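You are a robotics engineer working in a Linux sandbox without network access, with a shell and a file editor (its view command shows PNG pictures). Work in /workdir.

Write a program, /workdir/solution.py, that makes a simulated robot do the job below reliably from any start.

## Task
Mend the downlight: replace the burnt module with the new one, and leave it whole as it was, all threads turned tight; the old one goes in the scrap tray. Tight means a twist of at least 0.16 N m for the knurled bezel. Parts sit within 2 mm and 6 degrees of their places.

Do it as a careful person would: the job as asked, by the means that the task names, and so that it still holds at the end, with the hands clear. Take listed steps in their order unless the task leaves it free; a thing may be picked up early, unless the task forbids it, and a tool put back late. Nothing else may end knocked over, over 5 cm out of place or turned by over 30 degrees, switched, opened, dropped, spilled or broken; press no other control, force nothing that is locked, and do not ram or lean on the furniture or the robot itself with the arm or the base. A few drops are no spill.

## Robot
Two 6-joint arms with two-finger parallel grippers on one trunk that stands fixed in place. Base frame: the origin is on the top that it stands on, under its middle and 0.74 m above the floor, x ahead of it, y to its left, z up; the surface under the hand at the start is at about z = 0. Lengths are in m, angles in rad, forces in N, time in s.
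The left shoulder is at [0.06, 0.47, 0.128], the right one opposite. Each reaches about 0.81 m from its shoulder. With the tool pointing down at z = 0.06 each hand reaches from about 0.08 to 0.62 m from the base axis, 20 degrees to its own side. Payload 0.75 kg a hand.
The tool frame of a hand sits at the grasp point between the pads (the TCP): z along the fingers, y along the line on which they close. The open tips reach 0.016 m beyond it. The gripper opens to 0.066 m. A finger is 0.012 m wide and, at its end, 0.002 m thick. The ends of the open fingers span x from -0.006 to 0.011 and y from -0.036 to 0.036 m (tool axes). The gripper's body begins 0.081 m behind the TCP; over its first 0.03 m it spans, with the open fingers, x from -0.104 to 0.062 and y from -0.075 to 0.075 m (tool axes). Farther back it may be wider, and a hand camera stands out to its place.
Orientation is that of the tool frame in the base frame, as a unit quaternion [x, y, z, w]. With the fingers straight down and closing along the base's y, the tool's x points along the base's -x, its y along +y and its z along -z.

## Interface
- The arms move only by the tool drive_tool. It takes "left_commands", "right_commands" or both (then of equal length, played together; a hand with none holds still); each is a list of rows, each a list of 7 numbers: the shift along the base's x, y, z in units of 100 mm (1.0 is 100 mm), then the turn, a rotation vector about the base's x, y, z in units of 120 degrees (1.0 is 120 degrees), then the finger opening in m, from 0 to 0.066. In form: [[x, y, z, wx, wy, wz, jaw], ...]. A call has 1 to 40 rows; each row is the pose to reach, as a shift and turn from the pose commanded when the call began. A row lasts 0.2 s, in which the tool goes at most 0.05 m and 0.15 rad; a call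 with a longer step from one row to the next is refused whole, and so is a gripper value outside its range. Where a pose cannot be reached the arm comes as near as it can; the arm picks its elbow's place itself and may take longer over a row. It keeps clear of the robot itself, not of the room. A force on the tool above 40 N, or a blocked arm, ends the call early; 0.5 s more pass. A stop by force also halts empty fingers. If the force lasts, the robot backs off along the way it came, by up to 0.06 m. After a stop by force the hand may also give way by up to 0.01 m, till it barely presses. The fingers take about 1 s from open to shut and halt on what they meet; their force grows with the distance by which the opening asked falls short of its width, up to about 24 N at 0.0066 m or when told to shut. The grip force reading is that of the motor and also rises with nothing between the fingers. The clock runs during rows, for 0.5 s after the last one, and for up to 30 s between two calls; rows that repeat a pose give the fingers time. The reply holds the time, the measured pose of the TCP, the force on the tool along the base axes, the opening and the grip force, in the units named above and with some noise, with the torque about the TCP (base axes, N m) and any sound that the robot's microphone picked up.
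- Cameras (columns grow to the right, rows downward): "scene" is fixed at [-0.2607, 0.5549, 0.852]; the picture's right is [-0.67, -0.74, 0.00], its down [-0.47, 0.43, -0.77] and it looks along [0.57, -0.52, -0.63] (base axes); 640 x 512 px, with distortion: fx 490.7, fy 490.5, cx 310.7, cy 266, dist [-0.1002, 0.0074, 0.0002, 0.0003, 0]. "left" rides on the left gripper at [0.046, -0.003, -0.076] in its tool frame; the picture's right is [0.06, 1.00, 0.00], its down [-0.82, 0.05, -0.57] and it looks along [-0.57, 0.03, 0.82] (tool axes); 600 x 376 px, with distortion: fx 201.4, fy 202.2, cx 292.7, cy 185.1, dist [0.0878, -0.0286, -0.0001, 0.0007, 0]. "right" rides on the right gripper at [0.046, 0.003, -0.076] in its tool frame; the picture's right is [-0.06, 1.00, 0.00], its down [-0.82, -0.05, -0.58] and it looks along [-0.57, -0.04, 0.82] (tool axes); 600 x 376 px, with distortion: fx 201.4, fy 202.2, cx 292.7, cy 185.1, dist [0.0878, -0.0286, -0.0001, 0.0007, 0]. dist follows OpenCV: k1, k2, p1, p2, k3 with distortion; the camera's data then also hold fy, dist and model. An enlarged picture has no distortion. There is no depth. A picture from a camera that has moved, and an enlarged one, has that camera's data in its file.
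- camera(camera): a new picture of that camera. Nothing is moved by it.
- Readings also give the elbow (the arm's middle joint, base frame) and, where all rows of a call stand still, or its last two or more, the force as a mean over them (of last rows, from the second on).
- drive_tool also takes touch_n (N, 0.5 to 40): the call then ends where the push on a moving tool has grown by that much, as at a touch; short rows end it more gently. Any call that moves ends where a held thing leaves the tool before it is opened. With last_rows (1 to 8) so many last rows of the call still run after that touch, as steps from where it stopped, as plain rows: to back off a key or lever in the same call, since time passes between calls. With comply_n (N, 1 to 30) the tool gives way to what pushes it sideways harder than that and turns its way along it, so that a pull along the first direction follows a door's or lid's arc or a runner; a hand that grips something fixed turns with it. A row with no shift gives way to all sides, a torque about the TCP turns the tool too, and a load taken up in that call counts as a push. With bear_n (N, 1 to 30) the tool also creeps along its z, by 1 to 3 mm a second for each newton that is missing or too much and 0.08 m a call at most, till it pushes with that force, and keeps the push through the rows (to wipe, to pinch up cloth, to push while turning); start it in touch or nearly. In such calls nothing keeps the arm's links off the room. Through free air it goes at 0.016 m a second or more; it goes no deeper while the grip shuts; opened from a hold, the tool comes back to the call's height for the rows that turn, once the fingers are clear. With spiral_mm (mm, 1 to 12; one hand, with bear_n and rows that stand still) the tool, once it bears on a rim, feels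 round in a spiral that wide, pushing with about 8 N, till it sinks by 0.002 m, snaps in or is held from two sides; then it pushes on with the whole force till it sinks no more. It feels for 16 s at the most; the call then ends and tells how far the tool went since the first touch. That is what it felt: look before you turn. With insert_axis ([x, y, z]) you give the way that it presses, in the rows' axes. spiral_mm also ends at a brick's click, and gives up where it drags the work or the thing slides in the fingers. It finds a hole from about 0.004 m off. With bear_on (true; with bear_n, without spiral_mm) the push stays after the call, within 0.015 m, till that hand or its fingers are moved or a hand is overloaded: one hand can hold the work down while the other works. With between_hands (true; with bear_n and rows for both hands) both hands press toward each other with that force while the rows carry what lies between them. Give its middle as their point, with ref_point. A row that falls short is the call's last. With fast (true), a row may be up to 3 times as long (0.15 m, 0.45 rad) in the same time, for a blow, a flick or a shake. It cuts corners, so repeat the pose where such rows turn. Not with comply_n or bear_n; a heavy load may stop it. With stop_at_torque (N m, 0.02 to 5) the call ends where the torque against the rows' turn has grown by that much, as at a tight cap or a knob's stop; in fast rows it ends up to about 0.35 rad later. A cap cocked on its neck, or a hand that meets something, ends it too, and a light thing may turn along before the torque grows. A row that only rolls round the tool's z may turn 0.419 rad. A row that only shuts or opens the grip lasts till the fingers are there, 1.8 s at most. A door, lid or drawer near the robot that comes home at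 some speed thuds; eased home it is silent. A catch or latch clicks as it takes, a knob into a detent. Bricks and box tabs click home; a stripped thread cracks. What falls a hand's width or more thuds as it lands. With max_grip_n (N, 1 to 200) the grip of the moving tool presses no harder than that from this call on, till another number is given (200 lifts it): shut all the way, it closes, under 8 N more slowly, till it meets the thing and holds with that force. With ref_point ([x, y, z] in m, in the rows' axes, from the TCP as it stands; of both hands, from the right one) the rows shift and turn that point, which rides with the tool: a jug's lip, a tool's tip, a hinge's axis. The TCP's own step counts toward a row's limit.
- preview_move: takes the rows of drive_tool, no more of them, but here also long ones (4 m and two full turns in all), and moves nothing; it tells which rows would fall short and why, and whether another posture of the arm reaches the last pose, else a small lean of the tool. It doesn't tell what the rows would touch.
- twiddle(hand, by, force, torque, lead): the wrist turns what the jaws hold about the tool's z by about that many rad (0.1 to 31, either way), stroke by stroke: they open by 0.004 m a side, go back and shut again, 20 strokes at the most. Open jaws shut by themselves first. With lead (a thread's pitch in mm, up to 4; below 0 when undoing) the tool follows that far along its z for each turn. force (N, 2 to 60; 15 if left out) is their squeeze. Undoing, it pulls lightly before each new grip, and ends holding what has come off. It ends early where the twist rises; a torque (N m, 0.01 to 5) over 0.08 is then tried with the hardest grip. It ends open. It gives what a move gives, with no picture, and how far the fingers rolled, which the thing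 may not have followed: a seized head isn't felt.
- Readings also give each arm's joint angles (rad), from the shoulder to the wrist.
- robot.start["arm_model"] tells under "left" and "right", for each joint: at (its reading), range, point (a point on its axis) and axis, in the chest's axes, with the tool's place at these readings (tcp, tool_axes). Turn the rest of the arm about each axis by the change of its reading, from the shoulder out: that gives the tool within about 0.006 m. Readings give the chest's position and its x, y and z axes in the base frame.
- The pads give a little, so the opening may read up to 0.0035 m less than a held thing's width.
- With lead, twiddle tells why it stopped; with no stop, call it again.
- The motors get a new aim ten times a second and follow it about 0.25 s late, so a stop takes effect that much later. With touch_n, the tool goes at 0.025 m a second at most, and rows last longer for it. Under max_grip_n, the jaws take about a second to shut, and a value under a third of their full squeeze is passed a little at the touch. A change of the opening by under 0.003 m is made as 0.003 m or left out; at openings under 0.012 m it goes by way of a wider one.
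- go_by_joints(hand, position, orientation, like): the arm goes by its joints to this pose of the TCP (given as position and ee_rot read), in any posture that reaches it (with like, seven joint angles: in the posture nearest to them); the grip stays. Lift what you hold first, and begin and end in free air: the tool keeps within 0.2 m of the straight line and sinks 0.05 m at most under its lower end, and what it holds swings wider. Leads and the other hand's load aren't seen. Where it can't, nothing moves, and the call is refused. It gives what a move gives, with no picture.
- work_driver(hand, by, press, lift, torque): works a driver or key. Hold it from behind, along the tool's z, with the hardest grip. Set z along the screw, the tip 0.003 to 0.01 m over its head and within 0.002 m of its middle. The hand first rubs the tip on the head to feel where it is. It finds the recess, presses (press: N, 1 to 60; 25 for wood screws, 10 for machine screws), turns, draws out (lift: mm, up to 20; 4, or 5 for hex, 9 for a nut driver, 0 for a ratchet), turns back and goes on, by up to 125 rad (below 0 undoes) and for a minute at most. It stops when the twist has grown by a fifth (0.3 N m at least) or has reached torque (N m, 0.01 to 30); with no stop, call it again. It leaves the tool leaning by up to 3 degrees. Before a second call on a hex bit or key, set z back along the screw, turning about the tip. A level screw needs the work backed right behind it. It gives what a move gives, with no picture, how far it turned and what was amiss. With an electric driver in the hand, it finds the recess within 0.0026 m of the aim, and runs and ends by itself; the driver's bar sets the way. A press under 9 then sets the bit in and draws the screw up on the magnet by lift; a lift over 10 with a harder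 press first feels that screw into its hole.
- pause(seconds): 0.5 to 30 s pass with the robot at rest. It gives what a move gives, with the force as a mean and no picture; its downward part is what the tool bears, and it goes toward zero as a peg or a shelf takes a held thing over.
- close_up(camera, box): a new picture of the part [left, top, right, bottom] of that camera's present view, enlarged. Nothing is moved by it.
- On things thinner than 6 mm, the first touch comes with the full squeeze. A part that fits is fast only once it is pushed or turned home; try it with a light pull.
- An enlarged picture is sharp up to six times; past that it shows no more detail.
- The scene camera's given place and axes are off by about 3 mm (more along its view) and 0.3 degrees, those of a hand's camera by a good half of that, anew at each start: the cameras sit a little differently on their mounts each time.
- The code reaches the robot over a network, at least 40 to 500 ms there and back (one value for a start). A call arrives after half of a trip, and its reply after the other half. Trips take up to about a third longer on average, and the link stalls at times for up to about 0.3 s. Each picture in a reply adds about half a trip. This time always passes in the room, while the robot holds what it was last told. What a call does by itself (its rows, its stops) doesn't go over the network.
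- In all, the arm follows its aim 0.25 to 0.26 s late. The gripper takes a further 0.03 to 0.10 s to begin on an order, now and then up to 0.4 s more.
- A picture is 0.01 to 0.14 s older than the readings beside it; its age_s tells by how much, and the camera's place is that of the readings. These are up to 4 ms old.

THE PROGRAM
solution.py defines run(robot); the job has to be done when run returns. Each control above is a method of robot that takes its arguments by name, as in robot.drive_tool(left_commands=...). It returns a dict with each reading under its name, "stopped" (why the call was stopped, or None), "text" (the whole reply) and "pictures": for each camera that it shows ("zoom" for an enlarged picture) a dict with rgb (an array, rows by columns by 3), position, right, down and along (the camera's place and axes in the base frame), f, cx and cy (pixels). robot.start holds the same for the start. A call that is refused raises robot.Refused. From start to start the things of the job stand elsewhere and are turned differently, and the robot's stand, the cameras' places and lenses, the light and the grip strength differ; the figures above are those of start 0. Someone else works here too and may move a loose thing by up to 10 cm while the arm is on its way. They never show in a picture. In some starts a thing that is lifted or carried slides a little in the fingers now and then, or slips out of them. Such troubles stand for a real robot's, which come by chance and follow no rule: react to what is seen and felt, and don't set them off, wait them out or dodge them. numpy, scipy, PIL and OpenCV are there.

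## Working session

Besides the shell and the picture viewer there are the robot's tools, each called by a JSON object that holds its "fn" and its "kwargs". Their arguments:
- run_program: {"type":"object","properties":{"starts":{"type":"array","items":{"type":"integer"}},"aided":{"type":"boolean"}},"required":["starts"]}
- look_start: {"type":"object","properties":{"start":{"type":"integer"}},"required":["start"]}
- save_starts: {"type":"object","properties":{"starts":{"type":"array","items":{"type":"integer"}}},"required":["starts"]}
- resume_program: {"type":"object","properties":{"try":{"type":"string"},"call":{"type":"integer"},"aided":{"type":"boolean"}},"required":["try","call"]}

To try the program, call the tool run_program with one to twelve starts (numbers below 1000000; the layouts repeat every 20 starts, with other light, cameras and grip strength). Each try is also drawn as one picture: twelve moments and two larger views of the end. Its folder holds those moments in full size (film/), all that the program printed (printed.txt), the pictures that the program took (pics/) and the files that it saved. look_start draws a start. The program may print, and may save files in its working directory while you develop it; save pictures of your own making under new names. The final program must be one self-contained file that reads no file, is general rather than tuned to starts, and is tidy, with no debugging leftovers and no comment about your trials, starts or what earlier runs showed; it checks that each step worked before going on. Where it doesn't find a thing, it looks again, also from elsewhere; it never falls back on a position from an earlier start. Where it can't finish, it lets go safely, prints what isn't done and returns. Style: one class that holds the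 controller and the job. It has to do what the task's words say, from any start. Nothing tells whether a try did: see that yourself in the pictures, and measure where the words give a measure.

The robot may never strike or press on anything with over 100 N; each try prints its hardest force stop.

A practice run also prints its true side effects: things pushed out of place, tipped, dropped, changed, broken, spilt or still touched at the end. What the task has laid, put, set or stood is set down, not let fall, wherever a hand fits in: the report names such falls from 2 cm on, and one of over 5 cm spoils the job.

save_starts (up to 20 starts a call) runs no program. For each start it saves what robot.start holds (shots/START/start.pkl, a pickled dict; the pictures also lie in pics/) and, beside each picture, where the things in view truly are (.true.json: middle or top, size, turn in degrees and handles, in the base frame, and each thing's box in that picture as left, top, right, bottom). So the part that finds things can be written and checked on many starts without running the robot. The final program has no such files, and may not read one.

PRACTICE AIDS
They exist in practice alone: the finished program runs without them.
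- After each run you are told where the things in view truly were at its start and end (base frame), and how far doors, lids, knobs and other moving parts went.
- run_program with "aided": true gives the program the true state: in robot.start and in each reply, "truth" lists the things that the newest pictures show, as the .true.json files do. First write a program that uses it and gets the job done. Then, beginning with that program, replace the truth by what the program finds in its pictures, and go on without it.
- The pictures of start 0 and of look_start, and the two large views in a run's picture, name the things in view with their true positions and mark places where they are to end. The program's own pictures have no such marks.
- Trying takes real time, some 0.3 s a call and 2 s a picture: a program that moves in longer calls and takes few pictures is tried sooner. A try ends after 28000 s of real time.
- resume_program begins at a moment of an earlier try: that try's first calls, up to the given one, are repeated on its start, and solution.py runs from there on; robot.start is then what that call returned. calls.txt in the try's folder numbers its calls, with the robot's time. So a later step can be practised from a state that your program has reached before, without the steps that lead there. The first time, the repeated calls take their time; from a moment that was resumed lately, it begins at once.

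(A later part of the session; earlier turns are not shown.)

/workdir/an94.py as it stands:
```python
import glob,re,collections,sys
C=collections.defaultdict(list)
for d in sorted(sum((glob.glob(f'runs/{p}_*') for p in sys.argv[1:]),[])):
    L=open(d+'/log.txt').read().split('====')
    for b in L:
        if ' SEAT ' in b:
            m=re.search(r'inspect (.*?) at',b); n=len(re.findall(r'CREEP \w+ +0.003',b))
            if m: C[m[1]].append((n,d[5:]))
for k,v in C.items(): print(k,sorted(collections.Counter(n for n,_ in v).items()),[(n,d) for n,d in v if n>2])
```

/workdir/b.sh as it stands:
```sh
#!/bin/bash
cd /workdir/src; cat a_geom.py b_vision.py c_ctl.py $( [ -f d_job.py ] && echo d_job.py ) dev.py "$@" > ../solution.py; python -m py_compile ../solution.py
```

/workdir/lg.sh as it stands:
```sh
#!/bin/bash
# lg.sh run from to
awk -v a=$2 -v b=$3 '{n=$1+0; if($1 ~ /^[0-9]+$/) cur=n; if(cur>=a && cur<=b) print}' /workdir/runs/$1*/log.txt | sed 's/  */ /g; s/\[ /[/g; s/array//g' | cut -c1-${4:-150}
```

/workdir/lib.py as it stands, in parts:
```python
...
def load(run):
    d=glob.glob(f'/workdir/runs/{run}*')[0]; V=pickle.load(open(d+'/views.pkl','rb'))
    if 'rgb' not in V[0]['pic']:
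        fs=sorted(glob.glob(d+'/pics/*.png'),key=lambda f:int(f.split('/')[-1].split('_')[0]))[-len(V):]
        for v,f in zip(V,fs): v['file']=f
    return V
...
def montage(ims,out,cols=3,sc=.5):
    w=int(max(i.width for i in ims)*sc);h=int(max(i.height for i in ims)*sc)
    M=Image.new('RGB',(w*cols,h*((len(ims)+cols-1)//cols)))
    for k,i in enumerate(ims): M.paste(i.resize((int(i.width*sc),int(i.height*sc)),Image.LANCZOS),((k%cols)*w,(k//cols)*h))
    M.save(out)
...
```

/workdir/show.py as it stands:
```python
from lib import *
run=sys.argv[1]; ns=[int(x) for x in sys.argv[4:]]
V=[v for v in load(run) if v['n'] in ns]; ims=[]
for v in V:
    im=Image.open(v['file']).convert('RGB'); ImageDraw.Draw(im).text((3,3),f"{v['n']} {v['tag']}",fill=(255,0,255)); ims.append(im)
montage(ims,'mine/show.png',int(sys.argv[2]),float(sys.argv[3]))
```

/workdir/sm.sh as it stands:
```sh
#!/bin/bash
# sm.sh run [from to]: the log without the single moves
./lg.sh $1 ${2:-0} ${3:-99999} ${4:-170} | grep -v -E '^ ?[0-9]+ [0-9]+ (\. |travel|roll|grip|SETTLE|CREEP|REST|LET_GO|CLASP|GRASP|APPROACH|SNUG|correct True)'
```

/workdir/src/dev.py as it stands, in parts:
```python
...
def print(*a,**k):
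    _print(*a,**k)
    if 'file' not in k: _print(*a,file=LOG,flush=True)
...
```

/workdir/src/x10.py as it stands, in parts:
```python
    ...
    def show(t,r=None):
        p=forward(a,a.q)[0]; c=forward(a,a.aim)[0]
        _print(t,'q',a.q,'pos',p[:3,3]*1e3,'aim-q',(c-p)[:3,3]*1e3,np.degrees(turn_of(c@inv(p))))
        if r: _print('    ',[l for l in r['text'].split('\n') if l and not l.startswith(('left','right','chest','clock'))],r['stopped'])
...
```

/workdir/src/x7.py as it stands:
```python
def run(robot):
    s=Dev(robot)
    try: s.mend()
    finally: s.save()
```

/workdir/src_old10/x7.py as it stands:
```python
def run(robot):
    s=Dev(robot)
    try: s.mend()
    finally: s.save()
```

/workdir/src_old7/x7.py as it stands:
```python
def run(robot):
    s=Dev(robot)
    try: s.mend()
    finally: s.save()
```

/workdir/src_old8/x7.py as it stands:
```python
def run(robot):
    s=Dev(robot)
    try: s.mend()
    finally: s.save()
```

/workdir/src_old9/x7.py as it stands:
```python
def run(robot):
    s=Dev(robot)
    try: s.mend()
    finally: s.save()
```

{"fn": "run_program", "kwargs": {"starts": [125,126,127,128,129,130]}}

```text
start 125: the program ran to its end; ended at 514 s after 369 calls; force stops 0; side effects: none; picture: runs/046_start125/film.png
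truly, at the start (base frame, m): new module middle [0.289, -0.261, 0.008], turned -173.0 degrees; frosted lens middle [0.317, -0.1, 0.091], turned -90.0 degrees; knurled bezel middle [0.317, -0.1, 0.074], turned -90.0 degrees; scrap tray top [0.307, 0.185, 0.004], turned -87.0 degrees; scrap tray middle [0.307, 0.185, 0.018], turned -87.0 degrees; leaflet middle [0.565, -0.047, 0.133], turned -89.0 degrees
truly, at the end (base frame, m): new module middle [0.317, -0.1, 0.068], turned -90.0 degrees; frosted lens middle [0.318, -0.1, 0.091], turned -90.0 degrees; knurled bezel middle [0.317, -0.1, 0.075], turned 117.0 degrees; burnt module middle [0.307, 0.183, 0.012], turned -52.0 degrees; scrap tray top [0.307, 0.185, 0.004], turned -87.0 degrees; screw holder middle [0.217, 0.76, 0.008], turned -90.0 degrees; scrap tray middle [0.307, 0.185, 0.018], turned -87.0 degrees
The bezel is down and holds a twist of over 0.24 N m.
The downlight is mended.

start 126: the program ran to its end; ended at 436 s after 368 calls; force stops 0; side effects: none; picture: runs/046_start126/film.png
truly, at the start (base frame, m): new module middle [0.221, -0.226, 0.008], turned -113.0 degrees; frosted lens middle [0.267, -0.05, 0.091], turned -90.0 degrees; knurled bezel middle [0.267, -0.05, 0.074], turned -90.0 degrees; scrap tray top [0.257, 0.235, 0.004], turned -87.0 degrees; leaflet middle [0.472, -0.167, 0.133], turned -86.0 degrees; scrap tray middle [0.257, 0.235, 0.018], turned -87.0 degrees
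truly, at the end (base frame, m): new module middle [0.267, -0.05, 0.068], turned -90.0 degrees; frosted lens middle [0.267, -0.049, 0.091], turned -89.0 degrees; knurled bezel middle [0.267, -0.05, 0.075], turned 109.0 degrees; burnt module middle [0.256, 0.231, 0.012], turned -50.0 degrees; scrap tray top [0.257, 0.235, 0.004], turned -87.0 degrees; scrap tray middle [0.257, 0.235, 0.018], turned -87.0 degrees; leaflet middle [0.472, -0.167, 0.133], turned -86.0 degrees
The bezel is down and holds a twist of over 0.26 N m.
The downlight is mended.

start 127: the program ran to its end; ended at 461 s after 359 calls; force stops 0; side effects: none; picture: runs/046_start127/film.png
truly, at the start (base frame, m): new module middle [0.389, -0.279, 0.008], turned -111.0 degrees; frosted lens middle [0.367, -0.15, 0.091], turned -90.0 degrees; knurled bezel middle [0.367, -0.15, 0.074], turned -90.0 degrees; scrap tray top [0.357, 0.135, 0.004], turned -87.0 degrees; scrap tray middle [0.357, 0.135, 0.018], turned -87.0 degrees; leaflet middle [0.575, -0.173, 0.133], turned -85.0 degrees
truly, at the end (base frame, m): round reflector middle [0.368, -0.15, 0.08], turned -91.0 degrees; frosted lens middle [0.367, -0.15, 0.091], turned -91.0 degrees; knurled bezel middle [0.367, -0.15, 0.075], turned 113.0 degrees; burnt module middle [0.357, 0.131, 0.012], turned -66.0 degrees; scrap tray top [0.357, 0.135, 0.004], turned -87.0 degrees; scrap tray middle [0.357, 0.135, 0.018], turned -87.0 degrees
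The bezel is down and holds a twist of over 0.25 N m.
The downlight is mended.

start 128: the program ran to its end; ended at 521 s after 394 calls; force stops 0; side effects: none; picture: runs/046_start128/film.png
truly, at the start (base frame, m): new module middle [0.429, -0.338, 0.008], turned 5.0 degrees; frosted lens middle [0.367, -0.1, 0.091], turned -90.0 degrees; knurled bezel middle [0.367, -0.1, 0.074], turned -90.0 degrees; scrap tray top [0.357, 0.185, 0.004], turned -87.0 degrees; scrap tray middle [0.357, 0.185, 0.018], turned -87.0 degrees; leaflet middle [0.576, -0.007, 0.133], turned -81.0 degrees
truly, at the end (base frame, m): frosted lens middle [0.367, -0.1, 0.09], turned -91.0 degrees; knurled bezel middle [0.367, -0.1, 0.075], turned 113.0 degrees; burnt module middle [0.358, 0.185, 0.012], turned -54.0 degrees; scrap tray top [0.358, 0.186, 0.004], turned -87.0 degrees; scrap tray middle [0.358, 0.186, 0.018], turned -87.0 degrees; screw holder middle [0.267, 0.76, 0.008], turned -90.0 degrees
The bezel is down and holds a twist of over 0.28 N m.
The downlight is mended.

start 129: the program ran to its end; ended at 467 s after 412 calls; force stops 0; side effects: none; picture: runs/046_start129/film.png
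truly, at the start (base frame, m): new module middle [0.338, -0.245, 0.008], turned -26.0 degrees; frosted lens middle [0.367, -0.05, 0.091], turned -90.0 degrees; knurled bezel middle [0.367, -0.05, 0.074], turned -90.0 degrees; scrap tray top [0.357, 0.235, 0.004], turned -87.0 degrees; scrap tray middle [0.357, 0.235, 0.018], turned -87.0 degrees; leaflet middle [0.582, -0.035, 0.133], turned -80.0 degrees
truly, at the end (base frame, m): frosted lens middle [0.368, -0.05, 0.091], turned -82.0 degrees; knurled bezel middle [0.367, -0.05, 0.075], turned 114.0 degrees; burnt module middle [0.357, 0.236, 0.012], turned -48.0 degrees; scrap tray top [0.357, 0.235, 0.004], turned -87.0 degrees; scrap tray middle [0.357, 0.235, 0.018], turned -87.0 degrees
The bezel is down and holds a twist of over 0.24 N m.
The downlight is mended.

start 130: the program ran to its end; ended at 501 s after 337 calls; force stops 0; side effects: none; picture: runs/046_start130/film.png
truly, at the start (base frame, m): new module middle [0.252, -0.057, 0.008], turned 109.0 degrees; frosted lens middle [0.317, 0.05, 0.091], turned -90.0 degrees; knurled bezel middle [0.317, 0.05, 0.074], turned -90.0 degrees; scrap tray top [0.307, 0.335, 0.004], turned -87.0 degrees; leaflet middle [0.491, -0.053, 0.133], turned -92.0 degrees; scrap tray middle [0.307, 0.335, 0.018], turned -87.0 degrees
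truly, at the end (base frame, m): frosted lens middle [0.317, 0.05, 0.09], turned -89.0 degrees; knurled bezel middle [0.317, 0.05, 0.075], turned 115.0 degrees; burnt module middle [0.307, 0.334, 0.012], turned -58.0 degrees; scrap tray top [0.307, 0.335, 0.004], turned -87.0 degrees; scrap tray middle [0.307, 0.335, 0.018], turned -87.0 degrees
The bezel is down and holds a twist of over 0.25 N m.
The downlight is mended.
```

```bash
cd /workdir; for s in 125 126 127 128 129 130; do grep -h 'locate' runs/046_start$s/log.txt | tr -s ' ' | tr '\n' '|'; echo; done; python an94.py 046; n=$(grep 'SCRAP' runs/046_start128/log.txt | head -1 | awk '{print $1}'); ./lg.sh 046_start128 $n $((n+24)) 140
```

```text
 2 0 locate lamp [312.19 -82.74] -2| 4 8 locate scrap tray [308. 182.] 0|185 266 locate scrap tray [313.33 181.33] 0|
 2 0 locate lamp [266.02 -40.36] 3| 4 7 locate scrap tray [264. 232.] 0|189 231 locate scrap tray [264. 236.] 10|
 3 0 locate lamp [ 360. -157.05] 2| 6 9 locate scrap tray [360. 164.] 0|179 239 locate scrap tray [352. 132.] 10|182 246 locate scrap tray [352. 132.] 10|
 8 18 locate lamp [345.13 -78.44] 0| 10 24 locate scrap tray [356. 188.] 0|196 269 locate scrap tray [368. 190.] 0|
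 2 0 locate lamp [373.82 -52.92] 0| 4 7 locate scrap tray [364. 228.] 0|197 236 locate scrap tray [352. 236.] 0|
 2 0 locate lamp [313.72 58.75] -3| 4 8 locate scrap tray [314.67 349.33] 0|150 237 locate scrap tray [316. 344.] 0|
new module [(1, 5), (2, 1)] []
reflector with its lens [(1, 6)] []
bezel [(1, 6)] []
192 265 inspect burnt module at [297.11 18.77 13.88] tilt 0.2 yaw 0.0 d [1.07 0.02 -0.03] 0.3
192 265 ==== step {'new ': [429, -338, 8, 0], 'beze': [219, -111, 26, 0], 'refl': [300, -222, 9, 0], 'lens': [300, -222, 20, 0]}
192 265 SCRAP left
193 267 travel err [-0.9 -0.7 1. ] l [-49.2 97.3 45.1] tilt [-0.2 0. ] q6 -0.02 F [0.5, 0.1, -2.0] M [-0.01, -0.03, -0.04] w 0.0394
194 269 travel err [3.4 -0.1 4.2] l [13.8 267. 72.3] tilt [-0.2 0.1] q6 0.01 F [2.9, -2.3, -1.0] M [0.0, -0.01, 0.07] w 0.0394
195 269 inspect burnt module at [359.85 188.19 63.83] tilt 0.2 yaw 18.4 d [0.39 0.36 -0.34] 0.2
196 269 locate scrap tray [368. 190.] 0
196 269 SET_DOWN left [368. 190. 4.]
197 276 travel err [-1.6 0.5 0.3] l [20.7 269.6 26.3] tilt [-0.2 0. ] q6 -0.00 F [0.4, -0.5, 1.4] M [0.05, 0.02, -0.05] w 0.0394
198 276 inspect burnt module at [367.3 190.64 17.16] tilt 0.2 yaw 19.8 d [0.88 0.17 -1.03] 0.1
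198 276 CREEP left 
199 277 . -4.0 l [22.1 268.7 13.5] tilt [-0.2 0.1] q6 -0.01 F [-0.7, -0.1, 1.3] M [0.08, 0.04, -0.09] w 0.0394
200 278 . -4.0 l [22.3 268.2 10. ] tilt [-0.1 0.1] q6 -0.01 F [0.2, 0.1, 1.5] M [0.05, 0.01, -0.05] w 0.0394
201 279 . -4.0 l [23.1 267.3 6.3] tilt [-0.2 0.1] q6 -0.01 F [0.5, -0.1, 1.2] M [0.06, 0.02, -0.03] w 0.0394
202 280 . -4.0 l [22.6 267.8 3.1] tilt [-0.3 0.3] q6 -0.01 F [-0.8, 0.1, 6.9] M [0.13, 0.11, -0.01] w 0.0394
203 281 . -3.1 l [23.7 266.6 3.2] tilt [-0.6 0.7] q6 -0.01 F [-0.8, 0.6, 7.8] M [0.17, 0.09, 0.02] w 0.0394
204 282 . -3.2 l [23.8 266.5 3. ] tilt [-0.3 0.3] q6 -0.01 F [-3.9, 0.9, 9.0] M [0.01, -0.13, 0.05] w 0.0394
205 282 . -3.0 l [25.3 265.6 3. ] tilt [-0.8 0.9] q6 -0.01 F [-2.4, 1.6, 16.5] M [0.19, 0.06, 0.05] w 0.0394
205 282 LET_GO left
206 284 grip l [19.9 261.3 10.5] tilt [11.1 -11. ] q6 -0.01 F [-4.0, -1.9, 13.2] M [0.27, -0.18, 0.12] w 0.0547
206 284 CREEP left 0.008
207 285 . 8.0 l [24.3 273.6 11.8] tilt [9.6 -8.9] q6 0.00 F [-1.5, 1.7, -0.3] M [-0.03, -0.02, 0.03] w 0.0554
208 286 . 8.0 l [19.2 261.5 18.3] tilt [10.1 -9.4] q6 -0.03 F [-0.9, 0.6, -2.1] M [-0.01, -0.02, -0.04] w 0.0554
209 286 . 8.0 l [20.8 258.9 28.4] tilt [11.3 -10.8] q6 -0.02 F [1.9, -3.1, -0.4] M [0.01, 0.03, 0.0] w 0.0554
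210 287 . 4.6 l [19.4 260.9 34.2] tilt [11.4 -11. ] q6 -0.02 F [1.9, -2.5, 0.3] M [-0.06, -0.04, 0.02] w 0.0554
211 288 travel err [0.5 -0. -0.1] l [19.9 260.9 52. ] tilt [11.4 -11. ] q6 -0.02 F [-0.3, 0.1, -2.0] M [-0.02, -0.02, -0.01] w 0.0554
212 288 sight left [370.37 187.24 10.48] ['burn'] share 0.74 score 106 burnt module at [370.86 187.88 3.1 ] tilt 0.2 yaw 180.0
212 288 ==== step {'new ': [429, -338, 8, 0], 'beze': [219, -111, 26, 0], 'refl': [300, -222, 9, 0], 'lens': [300, -222, 20, 0], 'burn': [37
212 288 TAKE new module
212 288 REST left
213 291 travel err [-0.1 0.5 1.1] l [20.7 261.4 139.6] tilt [11.6 -11. ] q6 -0.02 F [-0.1, -0.2, -2.6] M [-0.01, -0.05, -0.05] w 0.0554
214 294 travel err [-0.4 -0.9 2.3] l [-75.3 547.5 262.3] tilt [0.8 -0.3] q6 -0.01 F [-0.3, -0.4, -1.9] M [-0.02, -0.04, 0.06] w 0.0554
214 294 APPROACH right new module 
215 298 travel err [-5. 1.5 -1.7] r [64.8 -252.6 65.5] tilt [12.8 -4.6] q6 0.95 F [-2.6, -2.0, 0.0] M [0.01, 0.06, 0.03] w 0.0578
216 298 sight right [429.06 -337.61 7.58] ['new '] None
```

```bash
cd /workdir; ls mine | head -100 | tr '\n' ' '; python - <<'E'
from lib import *
V=load('046_start125')
for v in V:
    if v.get('part') in('new module','burnt module') or (v.get('points') and 'new module' in v['points']): print(v['n'],v['tag'],v.get('part'))
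E
```

```text
__pycache__ a.png b_bez.png b_len.png b_new.png b_ref.png calib.pkl cams.pkl col0.pkl col1.pkl f0.png f1.png f2.png f3.png f4.png f5.png f6.png f7.png final.py m.png m2.png o1.txt o2.txt o27.txt s1.png s2.png s23.png s25.png s3.png s30.png s40.png sc0.png sc1.png sc2.png sc3.png sc4.png show.png tray.png tray2.png 6 scene new module
139 right burnt module
150 right burnt module
155 right burnt module
165 right burnt module
169 left burnt module
172 left burnt module
181 left burnt module
184 left burnt module
187 left burnt module
198 left burnt module
202 right new module
204 right new module
212 right new module
215 right new module
232 right new module
266 right reflector with its lens
312 right bezel
```

```bash
cd /workdir; python show.py 046_start125 3 .95 139 204 215 232 6 2
```

```text
(no output)
```

View /workdir/mine/show.png

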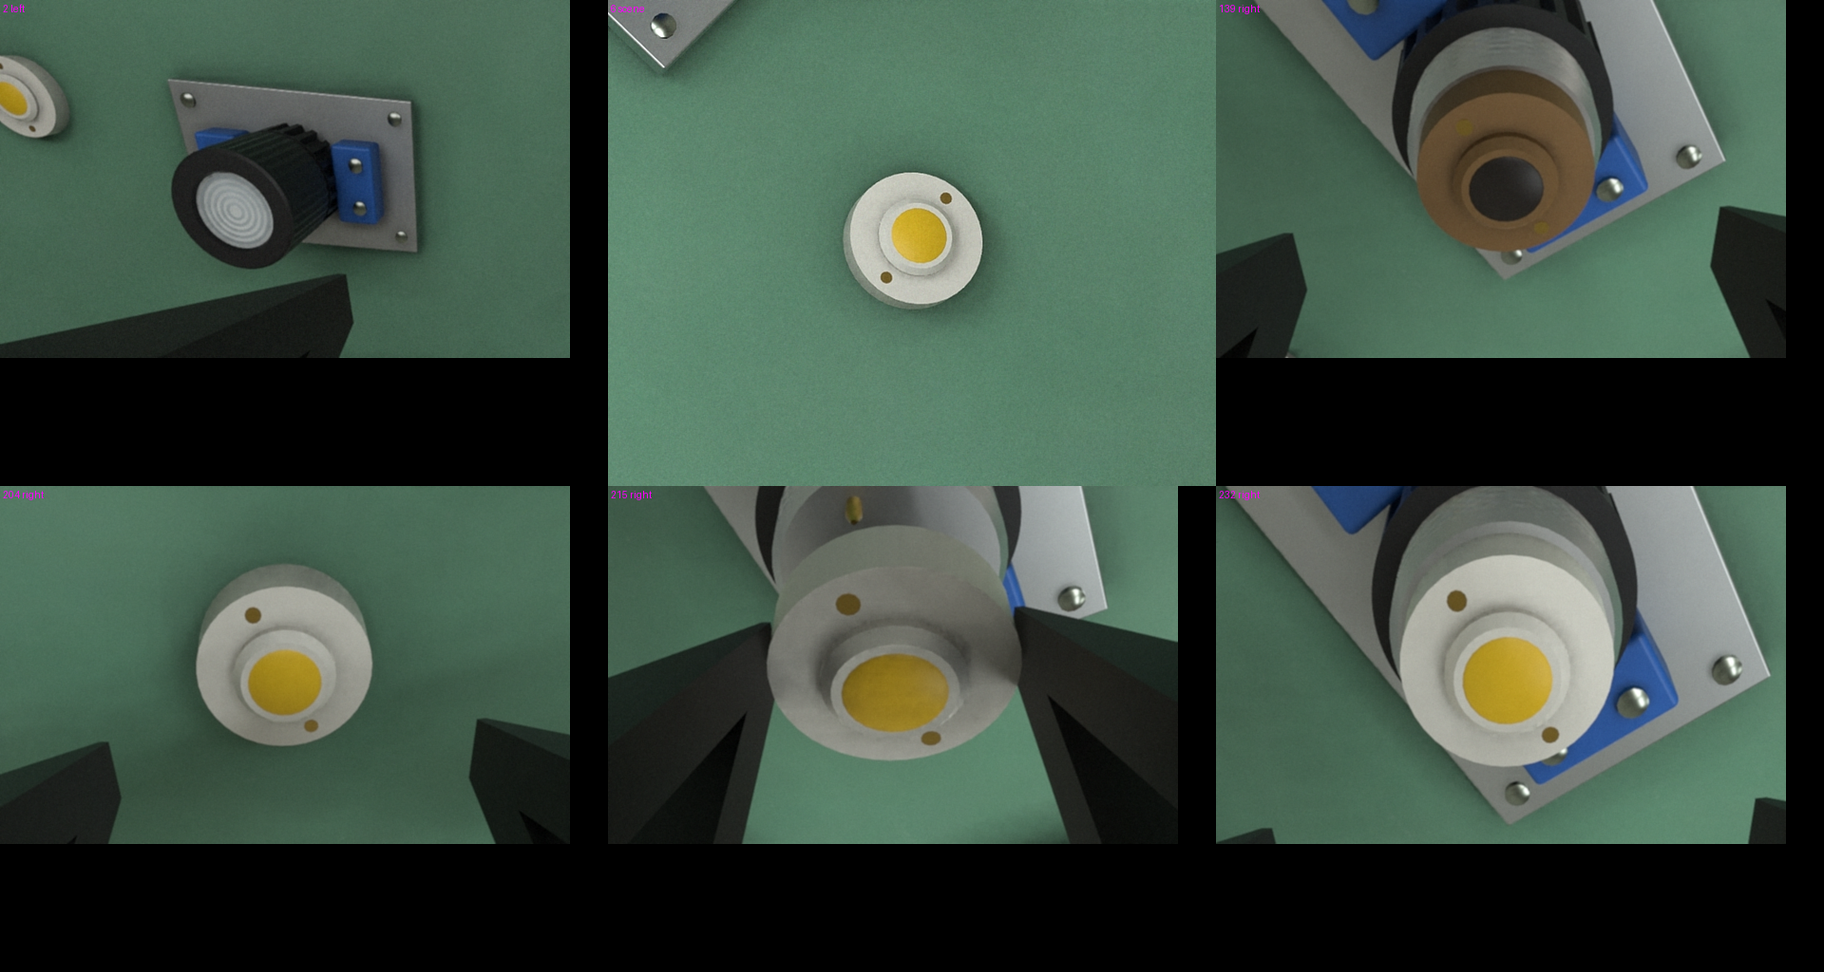

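{"fn": "look_start", "kwargs": {"start": 125}}

```text
clock: 0.0
left_position: [0.2849, 0.0475, 0.2767]
left_ee_rot: [0.004, 1.0, 0.011, -0.005]
left_contact_force: [-0.1, 0.2, -0.7]
left_ft_torque: [-0.02, 0.05, -0.01]
left_grip_width: 0.0659
left_grasp_force: 0.1
left_joint angles: [1.082, 0.567, 0.0, 0.564, 0.0, 2.033, 1.075]
left_elbow: [0.1589, 0.2831, 0.3489]
right_position: [0.3129, -0.2786, 0.3225]
right_ee_rot: [-0.001, 1.0, -0.004, -0.006]
right_contact_force: [-0.6, 0.4, -0.8]
right_ft_torque: [0.03, 0.0, 0.0]
right_grip_width: 0.0659
right_grasp_force: 0.0
right_joint angles: [0.648, -0.084, 0.0, 1.349, 0.002, 1.892, 0.646]
right_elbow: [0.0871, -0.4492, 0.432]
chest position: [-0.0, -0.0, 0.1279]
chest axes: [[1.0, -0.0002, 0.0], [0.0002, 1.0, 0.0], [0.0, 0.0, 1.0]]
pictures: runs/047_start125/pics/000_scene.png, runs/047_start125/pics/000_right.png, runs/047_start125/pics/000_left.png
```

```bash
cd /workdir; ls runs | head -12; python - <<'E'
from PIL import Image
import glob
fs=sorted(glob.glob('/workdir/runs/00[0-3]*/pics/*zoom*.png'))
print(len(fs),fs[:12])
from lib import montage
montage([Image.open(f).convert('RGB') for f in fs[:12]],'mine/show.png',4,.5)
E
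```

```text
002_start0
003_start0
004_start0
005_start0
006_start0
007_start0
008_start0
009_start0
010_start0
011_start2
012_start2
013_start2
8 ['/workdir/runs/002_start0/pics/001_zoom.png', '/workdir/runs/003_start0/pics/001_zoom.png', '/workdir/runs/003_start0/pics/002_zoom.png', '/workdir/runs/003_start0/pics/003_zoom.png', '/workdir/runs/003_start0/pics/004_zoom.png', '/workdir/runs/003_start0/pics/005_zoom.png', '/workdir/runs/003_start0/pics/006_zoom.png', '/workdir/runs/003_start0/pics/007_zoom.png']
```

View /workdir/mine/show.png

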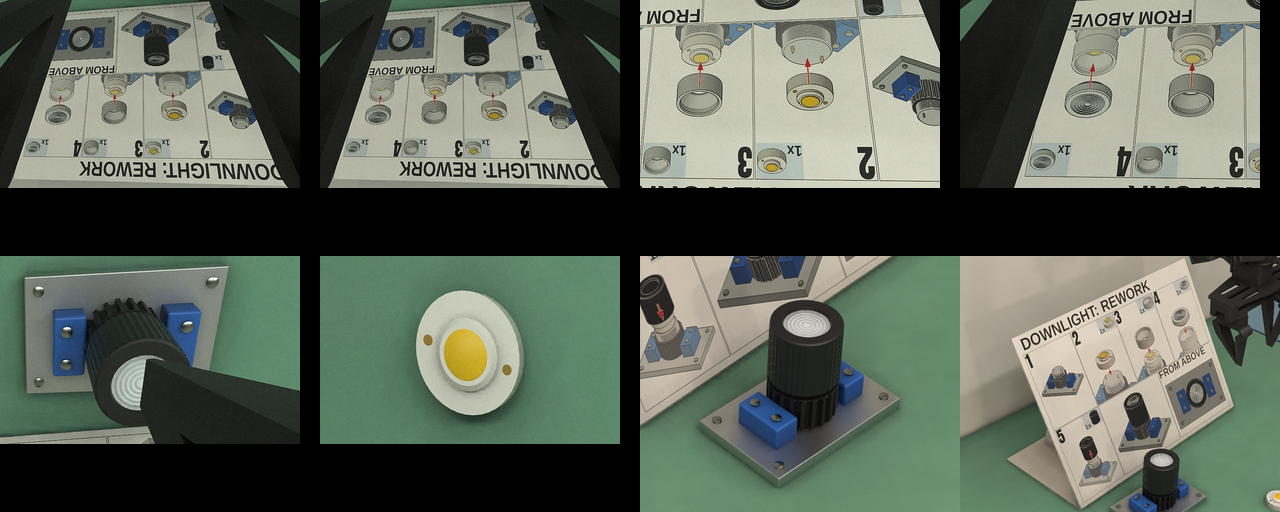

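```bash
cd /workdir; ./b.sh x7.py
```

```text
(no output)
```

{"fn": "run_program", "kwargs": {"starts": [131,132,133,134,135,136,137,138,139,140,141,142]}}

```text
start 131: the program ran to its end; ended at 510 s after 345 calls; force stops 0; side effects: none; picture: runs/048_start131/film.png
truly, at the start (base frame, m): new module middle [0.138, -0.063, 0.008], turned 101.0 degrees; frosted lens middle [0.317, 0.0, 0.091], turned -90.0 degrees; knurled bezel middle [0.317, 0.0, 0.074], turned -90.0 degrees; scrap tray top [0.307, 0.285, 0.004], turned -87.0 degrees; leaflet middle [0.517, -0.141, 0.133], turned -84.0 degrees; scrap tray middle [0.307, 0.285, 0.018], turned -87.0 degrees
truly, at the end (base frame, m): frosted lens middle [0.318, -0.001, 0.091], turned -90.0 degrees; knurled bezel middle [0.317, 0.0, 0.074], turned 109.0 degrees; scrap tray middle [0.307, 0.285, 0.018], turned -87.0 degrees
The bezel is down and holds a twist of over 0.34 N m.
The downlight is mended.

start 132: the program ran to its end; ended at 462 s after 364 calls; force stops 0; side effects: none; picture: runs/048_start132/film.png
truly, at the start (base frame, m): new module middle [0.142, -0.062, 0.008], turned -130.0 degrees; frosted lens middle [0.367, 0.0, 0.091], turned -90.0 degrees; knurled bezel middle [0.367, 0.0, 0.074], turned -90.0 degrees; scrap tray top [0.357, 0.285, 0.004], turned -87.0 degrees; scrap tray middle [0.357, 0.285, 0.018], turned -87.0 degrees; leaflet middle [0.618, 0.061, 0.133], turned -93.0 degrees
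truly, at the end (base frame, m): frosted lens middle [0.367, 0.0, 0.091], turned -90.0 degrees; knurled bezel middle [0.367, 0.0, 0.075], turned 56.0 degrees; burnt module middle [0.356, 0.288, 0.012], turned -65.0 degrees; scrap tray top [0.357, 0.285, 0.004], turned -87.0 degrees; scrap tray middle [0.357, 0.285, 0.018], turned -87.0 degrees
The bezel is down and holds a twist of over 0.26 N m.
The downlight is mended.

start 133: the program ran to its end; ended at 515 s after 405 calls; force stops 0; side effects: none; picture: runs/048_start133/film.png
truly, at the start (base frame, m): new module middle [0.404, -0.097, 0.008], turned -46.0 degrees; frosted lens middle [0.367, 0.0, 0.091], turned -90.0 degrees; knurled bezel middle [0.367, 0.0, 0.074], turned -90.0 degrees; scrap tray top [0.357, 0.285, 0.004], turned -87.0 degrees; scrap tray middle [0.357, 0.285, 0.018], turned -87.0 degrees; leaflet middle [0.594, 0.043, 0.133], turned -99.0 degrees
truly, at the end (base frame, m): frosted lens middle [0.367, -0.001, 0.09], turned -90.0 degrees; knurled bezel middle [0.367, 0.0, 0.074], turned 115.0 degrees; burnt module middle [0.36, 0.283, 0.012], turned -62.0 degrees; scrap tray top [0.357, 0.285, 0.004], turned -87.0 degrees; scrap tray middle [0.357, 0.285, 0.018], turned -87.0 degrees
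The bezel is down and holds a twist of over 0.25 N m.
The downlight is mended.

start 134: the program ran to its end; ended at 481 s after 372 calls; force stops 0; side effects: none; picture: runs/048_start134/film.png
truly, at the start (base frame, m): new module middle [0.271, 0.043, 0.008], turned 126.0 degrees; frosted lens middle [0.367, 0.0, 0.091], turned -90.0 degrees; knurled bezel middle [0.367, 0.0, 0.074], turned -90.0 degrees; scrap tray top [0.357, 0.285, 0.004], turned -87.0 degrees; leaflet middle [0.602, -0.004, 0.133], turned -97.0 degrees; scrap tray middle [0.357, 0.285, 0.018], turned -87.0 degrees
truly, at the end (base frame, m): frosted lens middle [0.367, -0.001, 0.091], turned -92.0 degrees; knurled bezel middle [0.367, 0.0, 0.075], turned 116.0 degrees; burnt module middle [0.358, 0.283, 0.012], turned -66.0 degrees; scrap tray top [0.357, 0.285, 0.004], turned -87.0 degrees; scrap tray middle [0.357, 0.285, 0.018], turned -87.0 degrees
The bezel is down and holds a twist of over 0.25 N m.
The downlight is mended.

start 135: the program ran to its end; ended at 726 s after 613 calls; force stops 0; side effects: none; picture: runs/048_start135/film.png
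truly, at the start (base frame, m): new module middle [0.2, -0.187, 0.008], turned 24.0 degrees; frosted lens middle [0.317, 0.0, 0.091], turned -90.0 degrees; knurled bezel middle [0.317, 0.0, 0.074], turned -90.0 degrees; scrap tray top [0.307, 0.285, 0.004], turned -87.0 degrees; scrap tray middle [0.307, 0.285, 0.018], turned -87.0 degrees; leaflet middle [0.56, -0.106, 0.133], turned -85.0 degrees
truly, at the end (base frame, m): frosted lens middle [0.317, 0.0, 0.09], turned -89.0 degrees; knurled bezel middle [0.317, 0.0, 0.074], turned 112.0 degrees; burnt module middle [0.301, 0.289, 0.012], turned -66.0 degrees; scrap tray top [0.307, 0.285, 0.004], turned -87.0 degrees; scrap tray middle [0.307, 0.285, 0.018], turned -87.0 degrees
Trouble: the reflector with its lens is not in the hand as it should be.
Trouble: stopped in row 7 (right hand): the held thing left the tool; the commanded pose is now the measured one.
Trouble: something is in the way of the new module.
The bezel is down and holds a twist of over 0.28 N m.
The downlight is mended.

start 136: the program ran to its end; ended at 437 s after 341 calls; force stops 0; side effects: none; picture: runs/048_start136/film.png
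truly, at the start (base frame, m): new module middle [0.449, 0.077, 0.008], turned -47.0 degrees; frosted lens middle [0.367, 0.0, 0.091], turned -90.0 degrees; knurled bezel middle [0.367, 0.0, 0.074], turned -90.0 degrees; scrap tray top [0.357, 0.285, 0.004], turned -87.0 degrees; scrap tray middle [0.357, 0.285, 0.018], turned -87.0 degrees; leaflet middle [0.608, -0.119, 0.133], turned -88.0 degrees
truly, at the end (base frame, m): frosted lens middle [0.368, -0.001, 0.091], turned -89.0 degrees; knurled bezel middle [0.367, 0.0, 0.075], turned 67.0 degrees; burnt module middle [0.355, 0.285, 0.012], turned -65.0 degrees; scrap tray top [0.357, 0.285, 0.004], turned -87.0 degrees; scrap tray middle [0.357, 0.285, 0.018], turned -87.0 degrees
The bezel is down and holds a twist of over 0.26 N m.
The downlight is mended.

start 137: the program ran to its end; ended at 484 s after 380 calls; force stops 0; side effects: none; picture: runs/048_start137/film.png
truly, at the start (base frame, m): new module middle [0.359, -0.132, 0.008], turned 4.0 degrees; frosted lens middle [0.367, 0.05, 0.091], turned -90.0 degrees; knurled bezel middle [0.367, 0.05, 0.074], turned -90.0 degrees; scrap tray top [0.357, 0.335, 0.004], turned -87.0 degrees; scrap tray middle [0.357, 0.335, 0.018], turned -87.0 degrees; leaflet middle [0.561, 0.05, 0.133], turned -93.0 degrees
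truly, at the end (base frame, m): frosted lens middle [0.368, 0.049, 0.091], turned -91.0 degrees; knurled bezel middle [0.367, 0.05, 0.075], turned 119.0 degrees; burnt module middle [0.357, 0.335, 0.012], turned -59.0 degrees; scrap tray top [0.357, 0.335, 0.004], turned -87.0 degrees; scrap tray middle [0.357, 0.335, 0.018], turned -87.0 degrees
The bezel is down and holds a twist of over 0.24 N m.
The downlight is mended.

start 138: the program ran to its end; ended at 540 s after 382 calls; force stops 0; side effects: none; picture: runs/048_start138/film.png
truly, at the start (base frame, m): new module middle [0.369, -0.221, 0.008], turned 58.0 degrees; frosted lens middle [0.367, -0.05, 0.091], turned -90.0 degrees; knurled bezel middle [0.367, -0.05, 0.074], turned -90.0 degrees; scrap tray top [0.357, 0.235, 0.004], turned -87.0 degrees; scrap tray middle [0.357, 0.235, 0.018], turned -87.0 degrees; leaflet middle [0.539, -0.083, 0.133], turned -86.0 degrees
truly, at the end (base frame, m): frosted lens middle [0.367, -0.05, 0.091], turned -87.0 degrees; knurled bezel middle [0.367, -0.05, 0.074], turned 114.0 degrees; burnt module middle [0.362, 0.234, 0.012], turned -46.0 degrees; scrap tray top [0.357, 0.235, 0.004], turned -87.0 degrees; scrap tray middle [0.357, 0.235, 0.018], turned -87.0 degrees; screw holder middle [0.267, 0.81, 0.008], turned -90.0 degrees
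The bezel is down and holds a twist of over 0.27 N m.
The downlight is mended.

start 139: the program ran to its end; ended at 469 s after 353 calls; force stops 0; side effects: none; picture: runs/048_start139/film.png
truly, at the start (base frame, m): new module middle [0.154, -0.211, 0.008], turned 3.0 degrees; frosted lens middle [0.367, -0.05, 0.091], turned -90.0 degrees; knurled bezel middle [0.367, -0.05, 0.074], turned -90.0 degrees; scrap tray top [0.357, 0.235, 0.004], turned -87.0 degrees; scrap tray middle [0.357, 0.235, 0.018], turned -87.0 degrees; leaflet middle [0.583, -0.107, 0.133], turned -86.0 degrees
truly, at the end (base frame, m): frosted lens middle [0.367, -0.05, 0.091], turned -88.0 degrees; knurled bezel middle [0.367, -0.05, 0.075], turned 91.0 degrees; burnt module middle [0.353, 0.235, 0.012], turned -49.0 degrees; scrap tray top [0.357, 0.235, 0.004], turned -87.0 degrees; scrap tray middle [0.357, 0.235, 0.018], turned -87.0 degrees
The bezel is down and holds a twist of over 0.26 N m.
The downlight is mended.

start 140: the program ran to its end; ended at 510 s after 368 calls; force stops 0; side effects: none; picture: runs/048_start140/film.png
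truly, at the start (base frame, m): new module middle [0.236, -0.304, 0.008], turned 68.0 degrees; frosted lens middle [0.367, -0.15, 0.091], turned -90.0 degrees; knurled bezel middle [0.367, -0.15, 0.074], turned -90.0 degrees; scrap tray top [0.357, 0.135, 0.004], turned -87.0 degrees; leaflet middle [0.551, -0.249, 0.133], turned -87.0 degrees; scrap tray middle [0.357, 0.135, 0.018], turned -87.0 degrees
truly, at the end (base frame, m): round reflector middle [0.367, -0.15, 0.08], turned -90.0 degrees; frosted lens middle [0.367, -0.15, 0.09], turned -89.0 degrees; knurled bezel middle [0.367, -0.15, 0.074], turned 116.0 degrees; burnt module middle [0.358, 0.137, 0.012], turned -32.0 degrees; scrap tray top [0.357, 0.135, 0.004], turned -87.0 degrees; leaflet middle [0.551, -0.249, 0.133], turned -87.0 degrees; scrap tray middle [0.357, 0.135, 0.018], turned -87.0 degrees
The bezel is down and holds a twist of over 0.25 N m.
The downlight is mended.

start 141: the program ran to its end; ended at 495 s after 389 calls; force stops 0; side effects: none; picture: runs/048_start141/film.png
truly, at the start (base frame, m): new module middle [0.266, -0.196, 0.008], turned -11.0 degrees; frosted lens middle [0.367, -0.15, 0.091], turned -90.0 degrees; knurled bezel middle [0.367, -0.15, 0.074], turned -90.0 degrees; scrap tray top [0.357, 0.135, 0.004], turned -87.0 degrees; scrap tray middle [0.357, 0.135, 0.018], turned -87.0 degrees; leaflet middle [0.559, -0.037, 0.133], turned -87.0 degrees
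truly, at the end (base frame, m): frosted lens middle [0.366, -0.151, 0.091], turned -89.0 degrees; knurled bezel middle [0.367, -0.15, 0.074], turned 114.0 degrees; burnt module middle [0.359, 0.134, 0.012], turned -52.0 degrees; scrap tray top [0.357, 0.135, 0.004], turned -87.0 degrees; scrap tray middle [0.357, 0.135, 0.018], turned -87.0 degrees
The bezel is down and holds a twist of over 0.26 N m.
The downlight is mended.

start 142: the program ran to its end; ended at 591 s after 384 calls; force stops 0; side effects: none; picture: runs/048_start142/film.png
truly, at the start (base frame, m): new module middle [0.09, -0.259, 0.008], turned 104.0 degrees; frosted lens middle [0.267, -0.1, 0.091], turned -90.0 degrees; knurled bezel middle [0.267, -0.1, 0.074], turned -90.0 degrees; scrap tray top [0.257, 0.185, 0.004], turned -87.0 degrees; leaflet middle [0.481, -0.191, 0.133], turned -99.0 degrees; scrap tray middle [0.257, 0.185, 0.018], turned -87.0 degrees
truly, at the end (base frame, m): frosted lens middle [0.267, -0.101, 0.091], turned -90.0 degrees; knurled bezel middle [0.267, -0.1, 0.074], turned 111.0 degrees; burnt module middle [0.259, 0.189, 0.012], turned -55.0 degrees; scrap tray top [0.258, 0.185, 0.004], turned -87.0 degrees; scrap tray middle [0.258, 0.185, 0.018], turned -87.0 degrees; leaflet middle [0.481, -0.191, 0.133], turned -99.0 degrees; screw holder middle [0.167, 0.76, 0.008], turned -90.0 degrees
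The bezel is down and holds a twist of over 0.24 N m.
The downlight is mended.
```

```bash
cd /workdir; python an94.py 048; ./sm.sh 048_start135 105 470 150 | grep -v '====' | sed 's/reflector with its lens/PAIR/g; s/\[.new .*\] share/ share/; s/\[.burn.*\] share/ share/;s/\[.refl.*\] share/ share/' | cut -c1-130; n=$(grep -B1 'in the way' runs/048_start135/log.txt | head -1 | awk '{print $1}'); ./lg.sh 048_start135 $((n-6)) $n 140
```

```text
new module [(1, 11), (2, 1)] []
reflector with its lens [(1, 12)] []
bezel [(1, 12)] []
reflector [(1, 1)] []
lens [(1, 1)] []
106 154 inspect bezel at [209.28 89.67 13.59] tilt 0.2 yaw -7.9 d [-0.32 0.33 -0.72] 0.1
117 163 sight left [210.22 90.05 26.36] ['beze'] share 0.98 score 159 bezel at [210.27 90.62 0.18] tilt 0.4 yaw 180.0
117 163 TAKE lens
119 166 sight left [320.64 0.96 84. ]  share 0.96 score 220 PAIR at [0.06 -0. 71.17] tilt 0.4 yaw 0
139 185 inspect PAIR at [-0.34 1.35 87.19] tilt 0.5 yaw -0.1 d [-0.24 1.34 -0.24] 0.2
140 185 SET_DOWN left [200. -10. 0.]
143 189 inspect None
Trouble: the PAIR is not in the hand as it should be.
145 192 UNLOAD left
168 212 REVIEW
171 216 sight left [320.64 0.96 0. ]  share 0.82 score 131 burnt module at [-0.6 0.49 59.98] tilt 0.1 yaw 0.0
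171 216 FIND
171 216 scan scene reflector
173 216 sight scene [150. 170. 0.]  share 0.89 score 189 PAIR at [148.12 170.08 -9.3 ] tilt 0.2 yaw -0.0
173 216 TAKE burnt module
175 221 sight left [320.04 1.45 67.52]  share 0.82 score 129 burnt module at [-0.47 1.06 59.44] tilt 0.2 yaw 0.0
196 239 inspect burnt module at [-0.44 1.11 79.37] tilt 0.6 yaw -0.3 d [0.16 -0.48 0.9 ] 0.2
196 239 SCRAP left
199 244 inspect burnt module at [308. 285.11 63.61] tilt 1.4 yaw 24.3 d [-0.54 0.46 -0.36] 0.2
200 244 locate scrap tray [300. 288.] 0
200 244 SET_DOWN left [300. 288. 4.]
202 253 inspect burnt module at [299.88 288.6 14.76] tilt 0.5 yaw 23.9 d [-0.34 0.17 -0.77] 0.1
212 261 sight left [300.06 289.53 11.52]  share 0.72 score 100 burnt module at [299.96 289.76 2.78] tilt 0.3 yaw 180.0
212 261 TAKE new module
216 270 sight right [202.31 -185.57 7.6 ]  share 0.93 score 176 new module at [207.08 -187.45 -1.29] tilt 3.9 yaw -152.5
225 279 inspect new module at [197.47 -178.43 12.51] tilt 0.6 yaw -155.1 d [-0.46 -0.07 0.13] 0.1
226 279 SET_DOWN right [200. -50. 0.]
228 284 >> ['stopped in row 7 (right hand): the held thing left the tool; the commanded pose is now the measured one']
Trouble: stopped in row 7 (right hand): the held thing left the tool; the commanded pose is now the measured one.
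236 292 REVIEW
240 301 sight left [320.64 0.96 0. ] ['new '] None
242 306 sight left [320.64 0.96 0. ] ['new '] None
244 314 sight left [320.64 0.96 0. ] ['new '] None
244 314 FIND
244 314 scan scene new module
246 314 sight scene [213.33 -101.11 0. ]  share 0.93 score 174 new module at [211.14 -99.31 4.88] tilt 0.3 yaw 32.8
246 314 TAKE new module
249 327 sight right [211.14 -99.31 7.6 ]  share 0.95 score 183 new module at [215.07 -100.11 -2.03] tilt 4.1 yaw 35.6
258 336 inspect new module at [204.94 -91.97 12. ] tilt 0.2 yaw 33.2 d [0.57 -0.07 -0.17] 0.1
259 336 SET_DOWN right [200. -20. 0.]
263 340 inspect new module at [200.75 -17.21 17.24] tilt 0.6 yaw 37.3 d [1.02 -0.48 -0.37] 0.1
Trouble: something is in the way of the new module.
269 346 UNLOAD right
292 366 REVIEW
296 374 sight left [320.64 0.96 0. ] ['new '] None
298 380 sight left [320.64 0.96 0. ] ['new '] None
300 387 sight left [320.64 0.96 0. ] ['new '] None
300 387 FIND
300 387 scan scene new module
302 387 sight scene [180. -148.57 0. ]  share 0.93 score 175 new module at [179.1 -147.89 4.78] tilt 0.3 yaw -143.7
302 387 TAKE new module
305 399 sight right [179.1 -147.89 7.6 ]  share 0.92 score 171 new module at [183.43 -148.63 -2.26] tilt 3.9 yaw 39.4
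317 411 inspect new module at [174.01 -140.96 10.91] tilt 0.5 yaw 36.3 d [0.7 -1.09 -0.37] 0.1
318 411 SET_DOWN right [200. -50. 0.]
322 415 inspect new module at [201.68 -49.47 13.86] tilt 0.2 yaw 36.5 d [1.2 -0.67 -0.48] 0.1
334 425 sight right [201.24 -49.5 8.07]  share 0.88 score 161 new module at [202.54 -50.55 0. ] tilt 0.1 yaw 36.2
334 425 TAKE new module
339 437 sight left [202.4 -50.37 7.5 ]  share 0.83 score 148 new module at [213.87 -58.27 0.54] tilt 0.1 yaw 36.6
348 446 inspect new module at [215.41 -59.89 11.8 ] tilt 1.0 yaw 37.1 d [-0.75 0.03 0.94] 0.2
348 446 SEAT left
351 450 inspect new module at [2.32 0.7 85.59] tilt 0.3 yaw 90.2 d [-0.09 0.62 -0.35] 0.1
374 470 REVIEW
376 471 sight left [320.64 0.96 0. ]  share 0.77 score 128 new module at [-0.58 1.05 60.27] tilt 0.3 yaw 90.4
376 471 TAKE reflector
378 474 sight left [148.12 170.08 13.08]  share 0.91 score 172 lens at [148.97 170.22 -0.27] tilt 0.5 yaw 0.0
378 474 FIND
378 474 scan scene reflector
380 474 sight scene [110.83 200.83 0. ] ['refl'] None
381 474 sight scene [213.75 -1.87 0. ]  share 0.83 score 155 reflector at [200.17 1.23 2.6 ] tilt 0.2 yaw 0.0
381 474 TAKE reflector
384 481 sight left [200.17 1.23 9.07]  share 0.86 score 151 reflector at [202.26 0.56 0.73] tilt 0.1 yaw 180.0
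396 492 inspect reflector at [205.16 1.31 13.03] tilt 1.2 yaw -179.6 d [1.34 0.47 0.46] 0.2
396 492 SEAT left
399 496 inspect reflector at [-0.48 0.12 93.84] tilt 0.6 yaw -168.2 d [-0.01 0.4 -0.52] 0.0
415 510 REVIEW
417 511 sight left [320.64 0.96 0. ]  share 0.93 score 187 reflector at [-0.13 0.68 71.06] tilt 0.2 yaw -0.0
417 511 TAKE lens
419 515 sight left [148.97 170.19 6.5 ] ['lens'] share 0.92 score 173 lens at [148.53 170.52 -0.92] tilt 0.6 yaw -180.0
429 524 inspect lens at [149.93 168.83 11.76] tilt 0.4 yaw -179.9 d [0.55 -0.99 0.18] 0.2
429 524 SEAT left
432 529 inspect lens at [1.37 -0. 98.98] tilt 0.9 yaw -168.5 d [-0.15 0.9 -0.24] 0.2
447 543 REVIEW
449 544 sight left [320.64 0.96 0. ]  share 0.88 score 188 PAIR at [0.95 1.31 71.14] tilt 0.4 yaw -
449 544 TAKE lens
451 546 sight left [321.59 2.27 84.29]  share 0.91 score 201 PAIR at [0.96 2.14 70.4 ] tilt 0.7 yaw
463 558 inspect PAIR at [-0.95 0.14 88.84] tilt 1.0 yaw -180.0 d [0.12 -1.53 2.28] 0.4
463 558 SEAT left
465 560 inspect PAIR at [0.14 1.85 89.7 ] tilt 0.5 yaw -179.6 d [0.07 0.66 -0.6 ] 0.1
260 337 travel err [-1.7 0. 0.7] r [-116.7 -94.5 27.7] tilt [0.4 -0.1] q6 -0.02 F [-1.3, 0.0, -2.5] M [0.01, -0.01, -0.02] w 0.0395
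261 339 travel err [-0.8 -1. 5.6] r [-120.5 -23.5 26.5] tilt [-0.3 -0. ] q6 0.01 F [-0.1, -3.5, 0.2] M [0.03, 0.01, 0.01] w 0.0395
262 340 travel err [-0.2 3.2 3.8] r [-120.1 -19.2 24.8] tilt [0.1 -0.6] q6 -0.03 F [-2.6, -3.9, 3.6] M [-0.03, 0.07, 0.02] w 0.0395
263 340 inspect new module at [200.75 -17.21 17.24] tilt 0.6 yaw 37.3 d [1.02 -0.48 -0.37] 0.1
263 340 CREEP right 
264 341 . -4.0 r [-119.9 -16.9 18. ] tilt [-0.2 -0.9] q6 -0.02 F [-1.4, 1.5, 8.7] M [0.02, 0.24, 0.07] w 0.0395
265 342 . -4.0 r [-119.8 -17.1 17.9] tilt [-0.1 -1.3] q6 -0.04 F [-0.8, 3.2, 9.0] M [0.16, 0.13, -0.02] w 0.0395
266 343 . -4.0 r [-119.3 -16.9 17.1] tilt [-0.5 -2.3] q6 -0.03 F [-2.0, -2.2, 18.4] M [0.06, 0.24, -0.02] w 0.0397
Trouble: something is in the way of the new module.
266 343 ==== recover {'beze': [210, 91, 26, 0], 'refl': [148, 170, 9, 0], 'lens': [148, 170, 20, 0], 'burn': [300, 290, 10, 0]}
```

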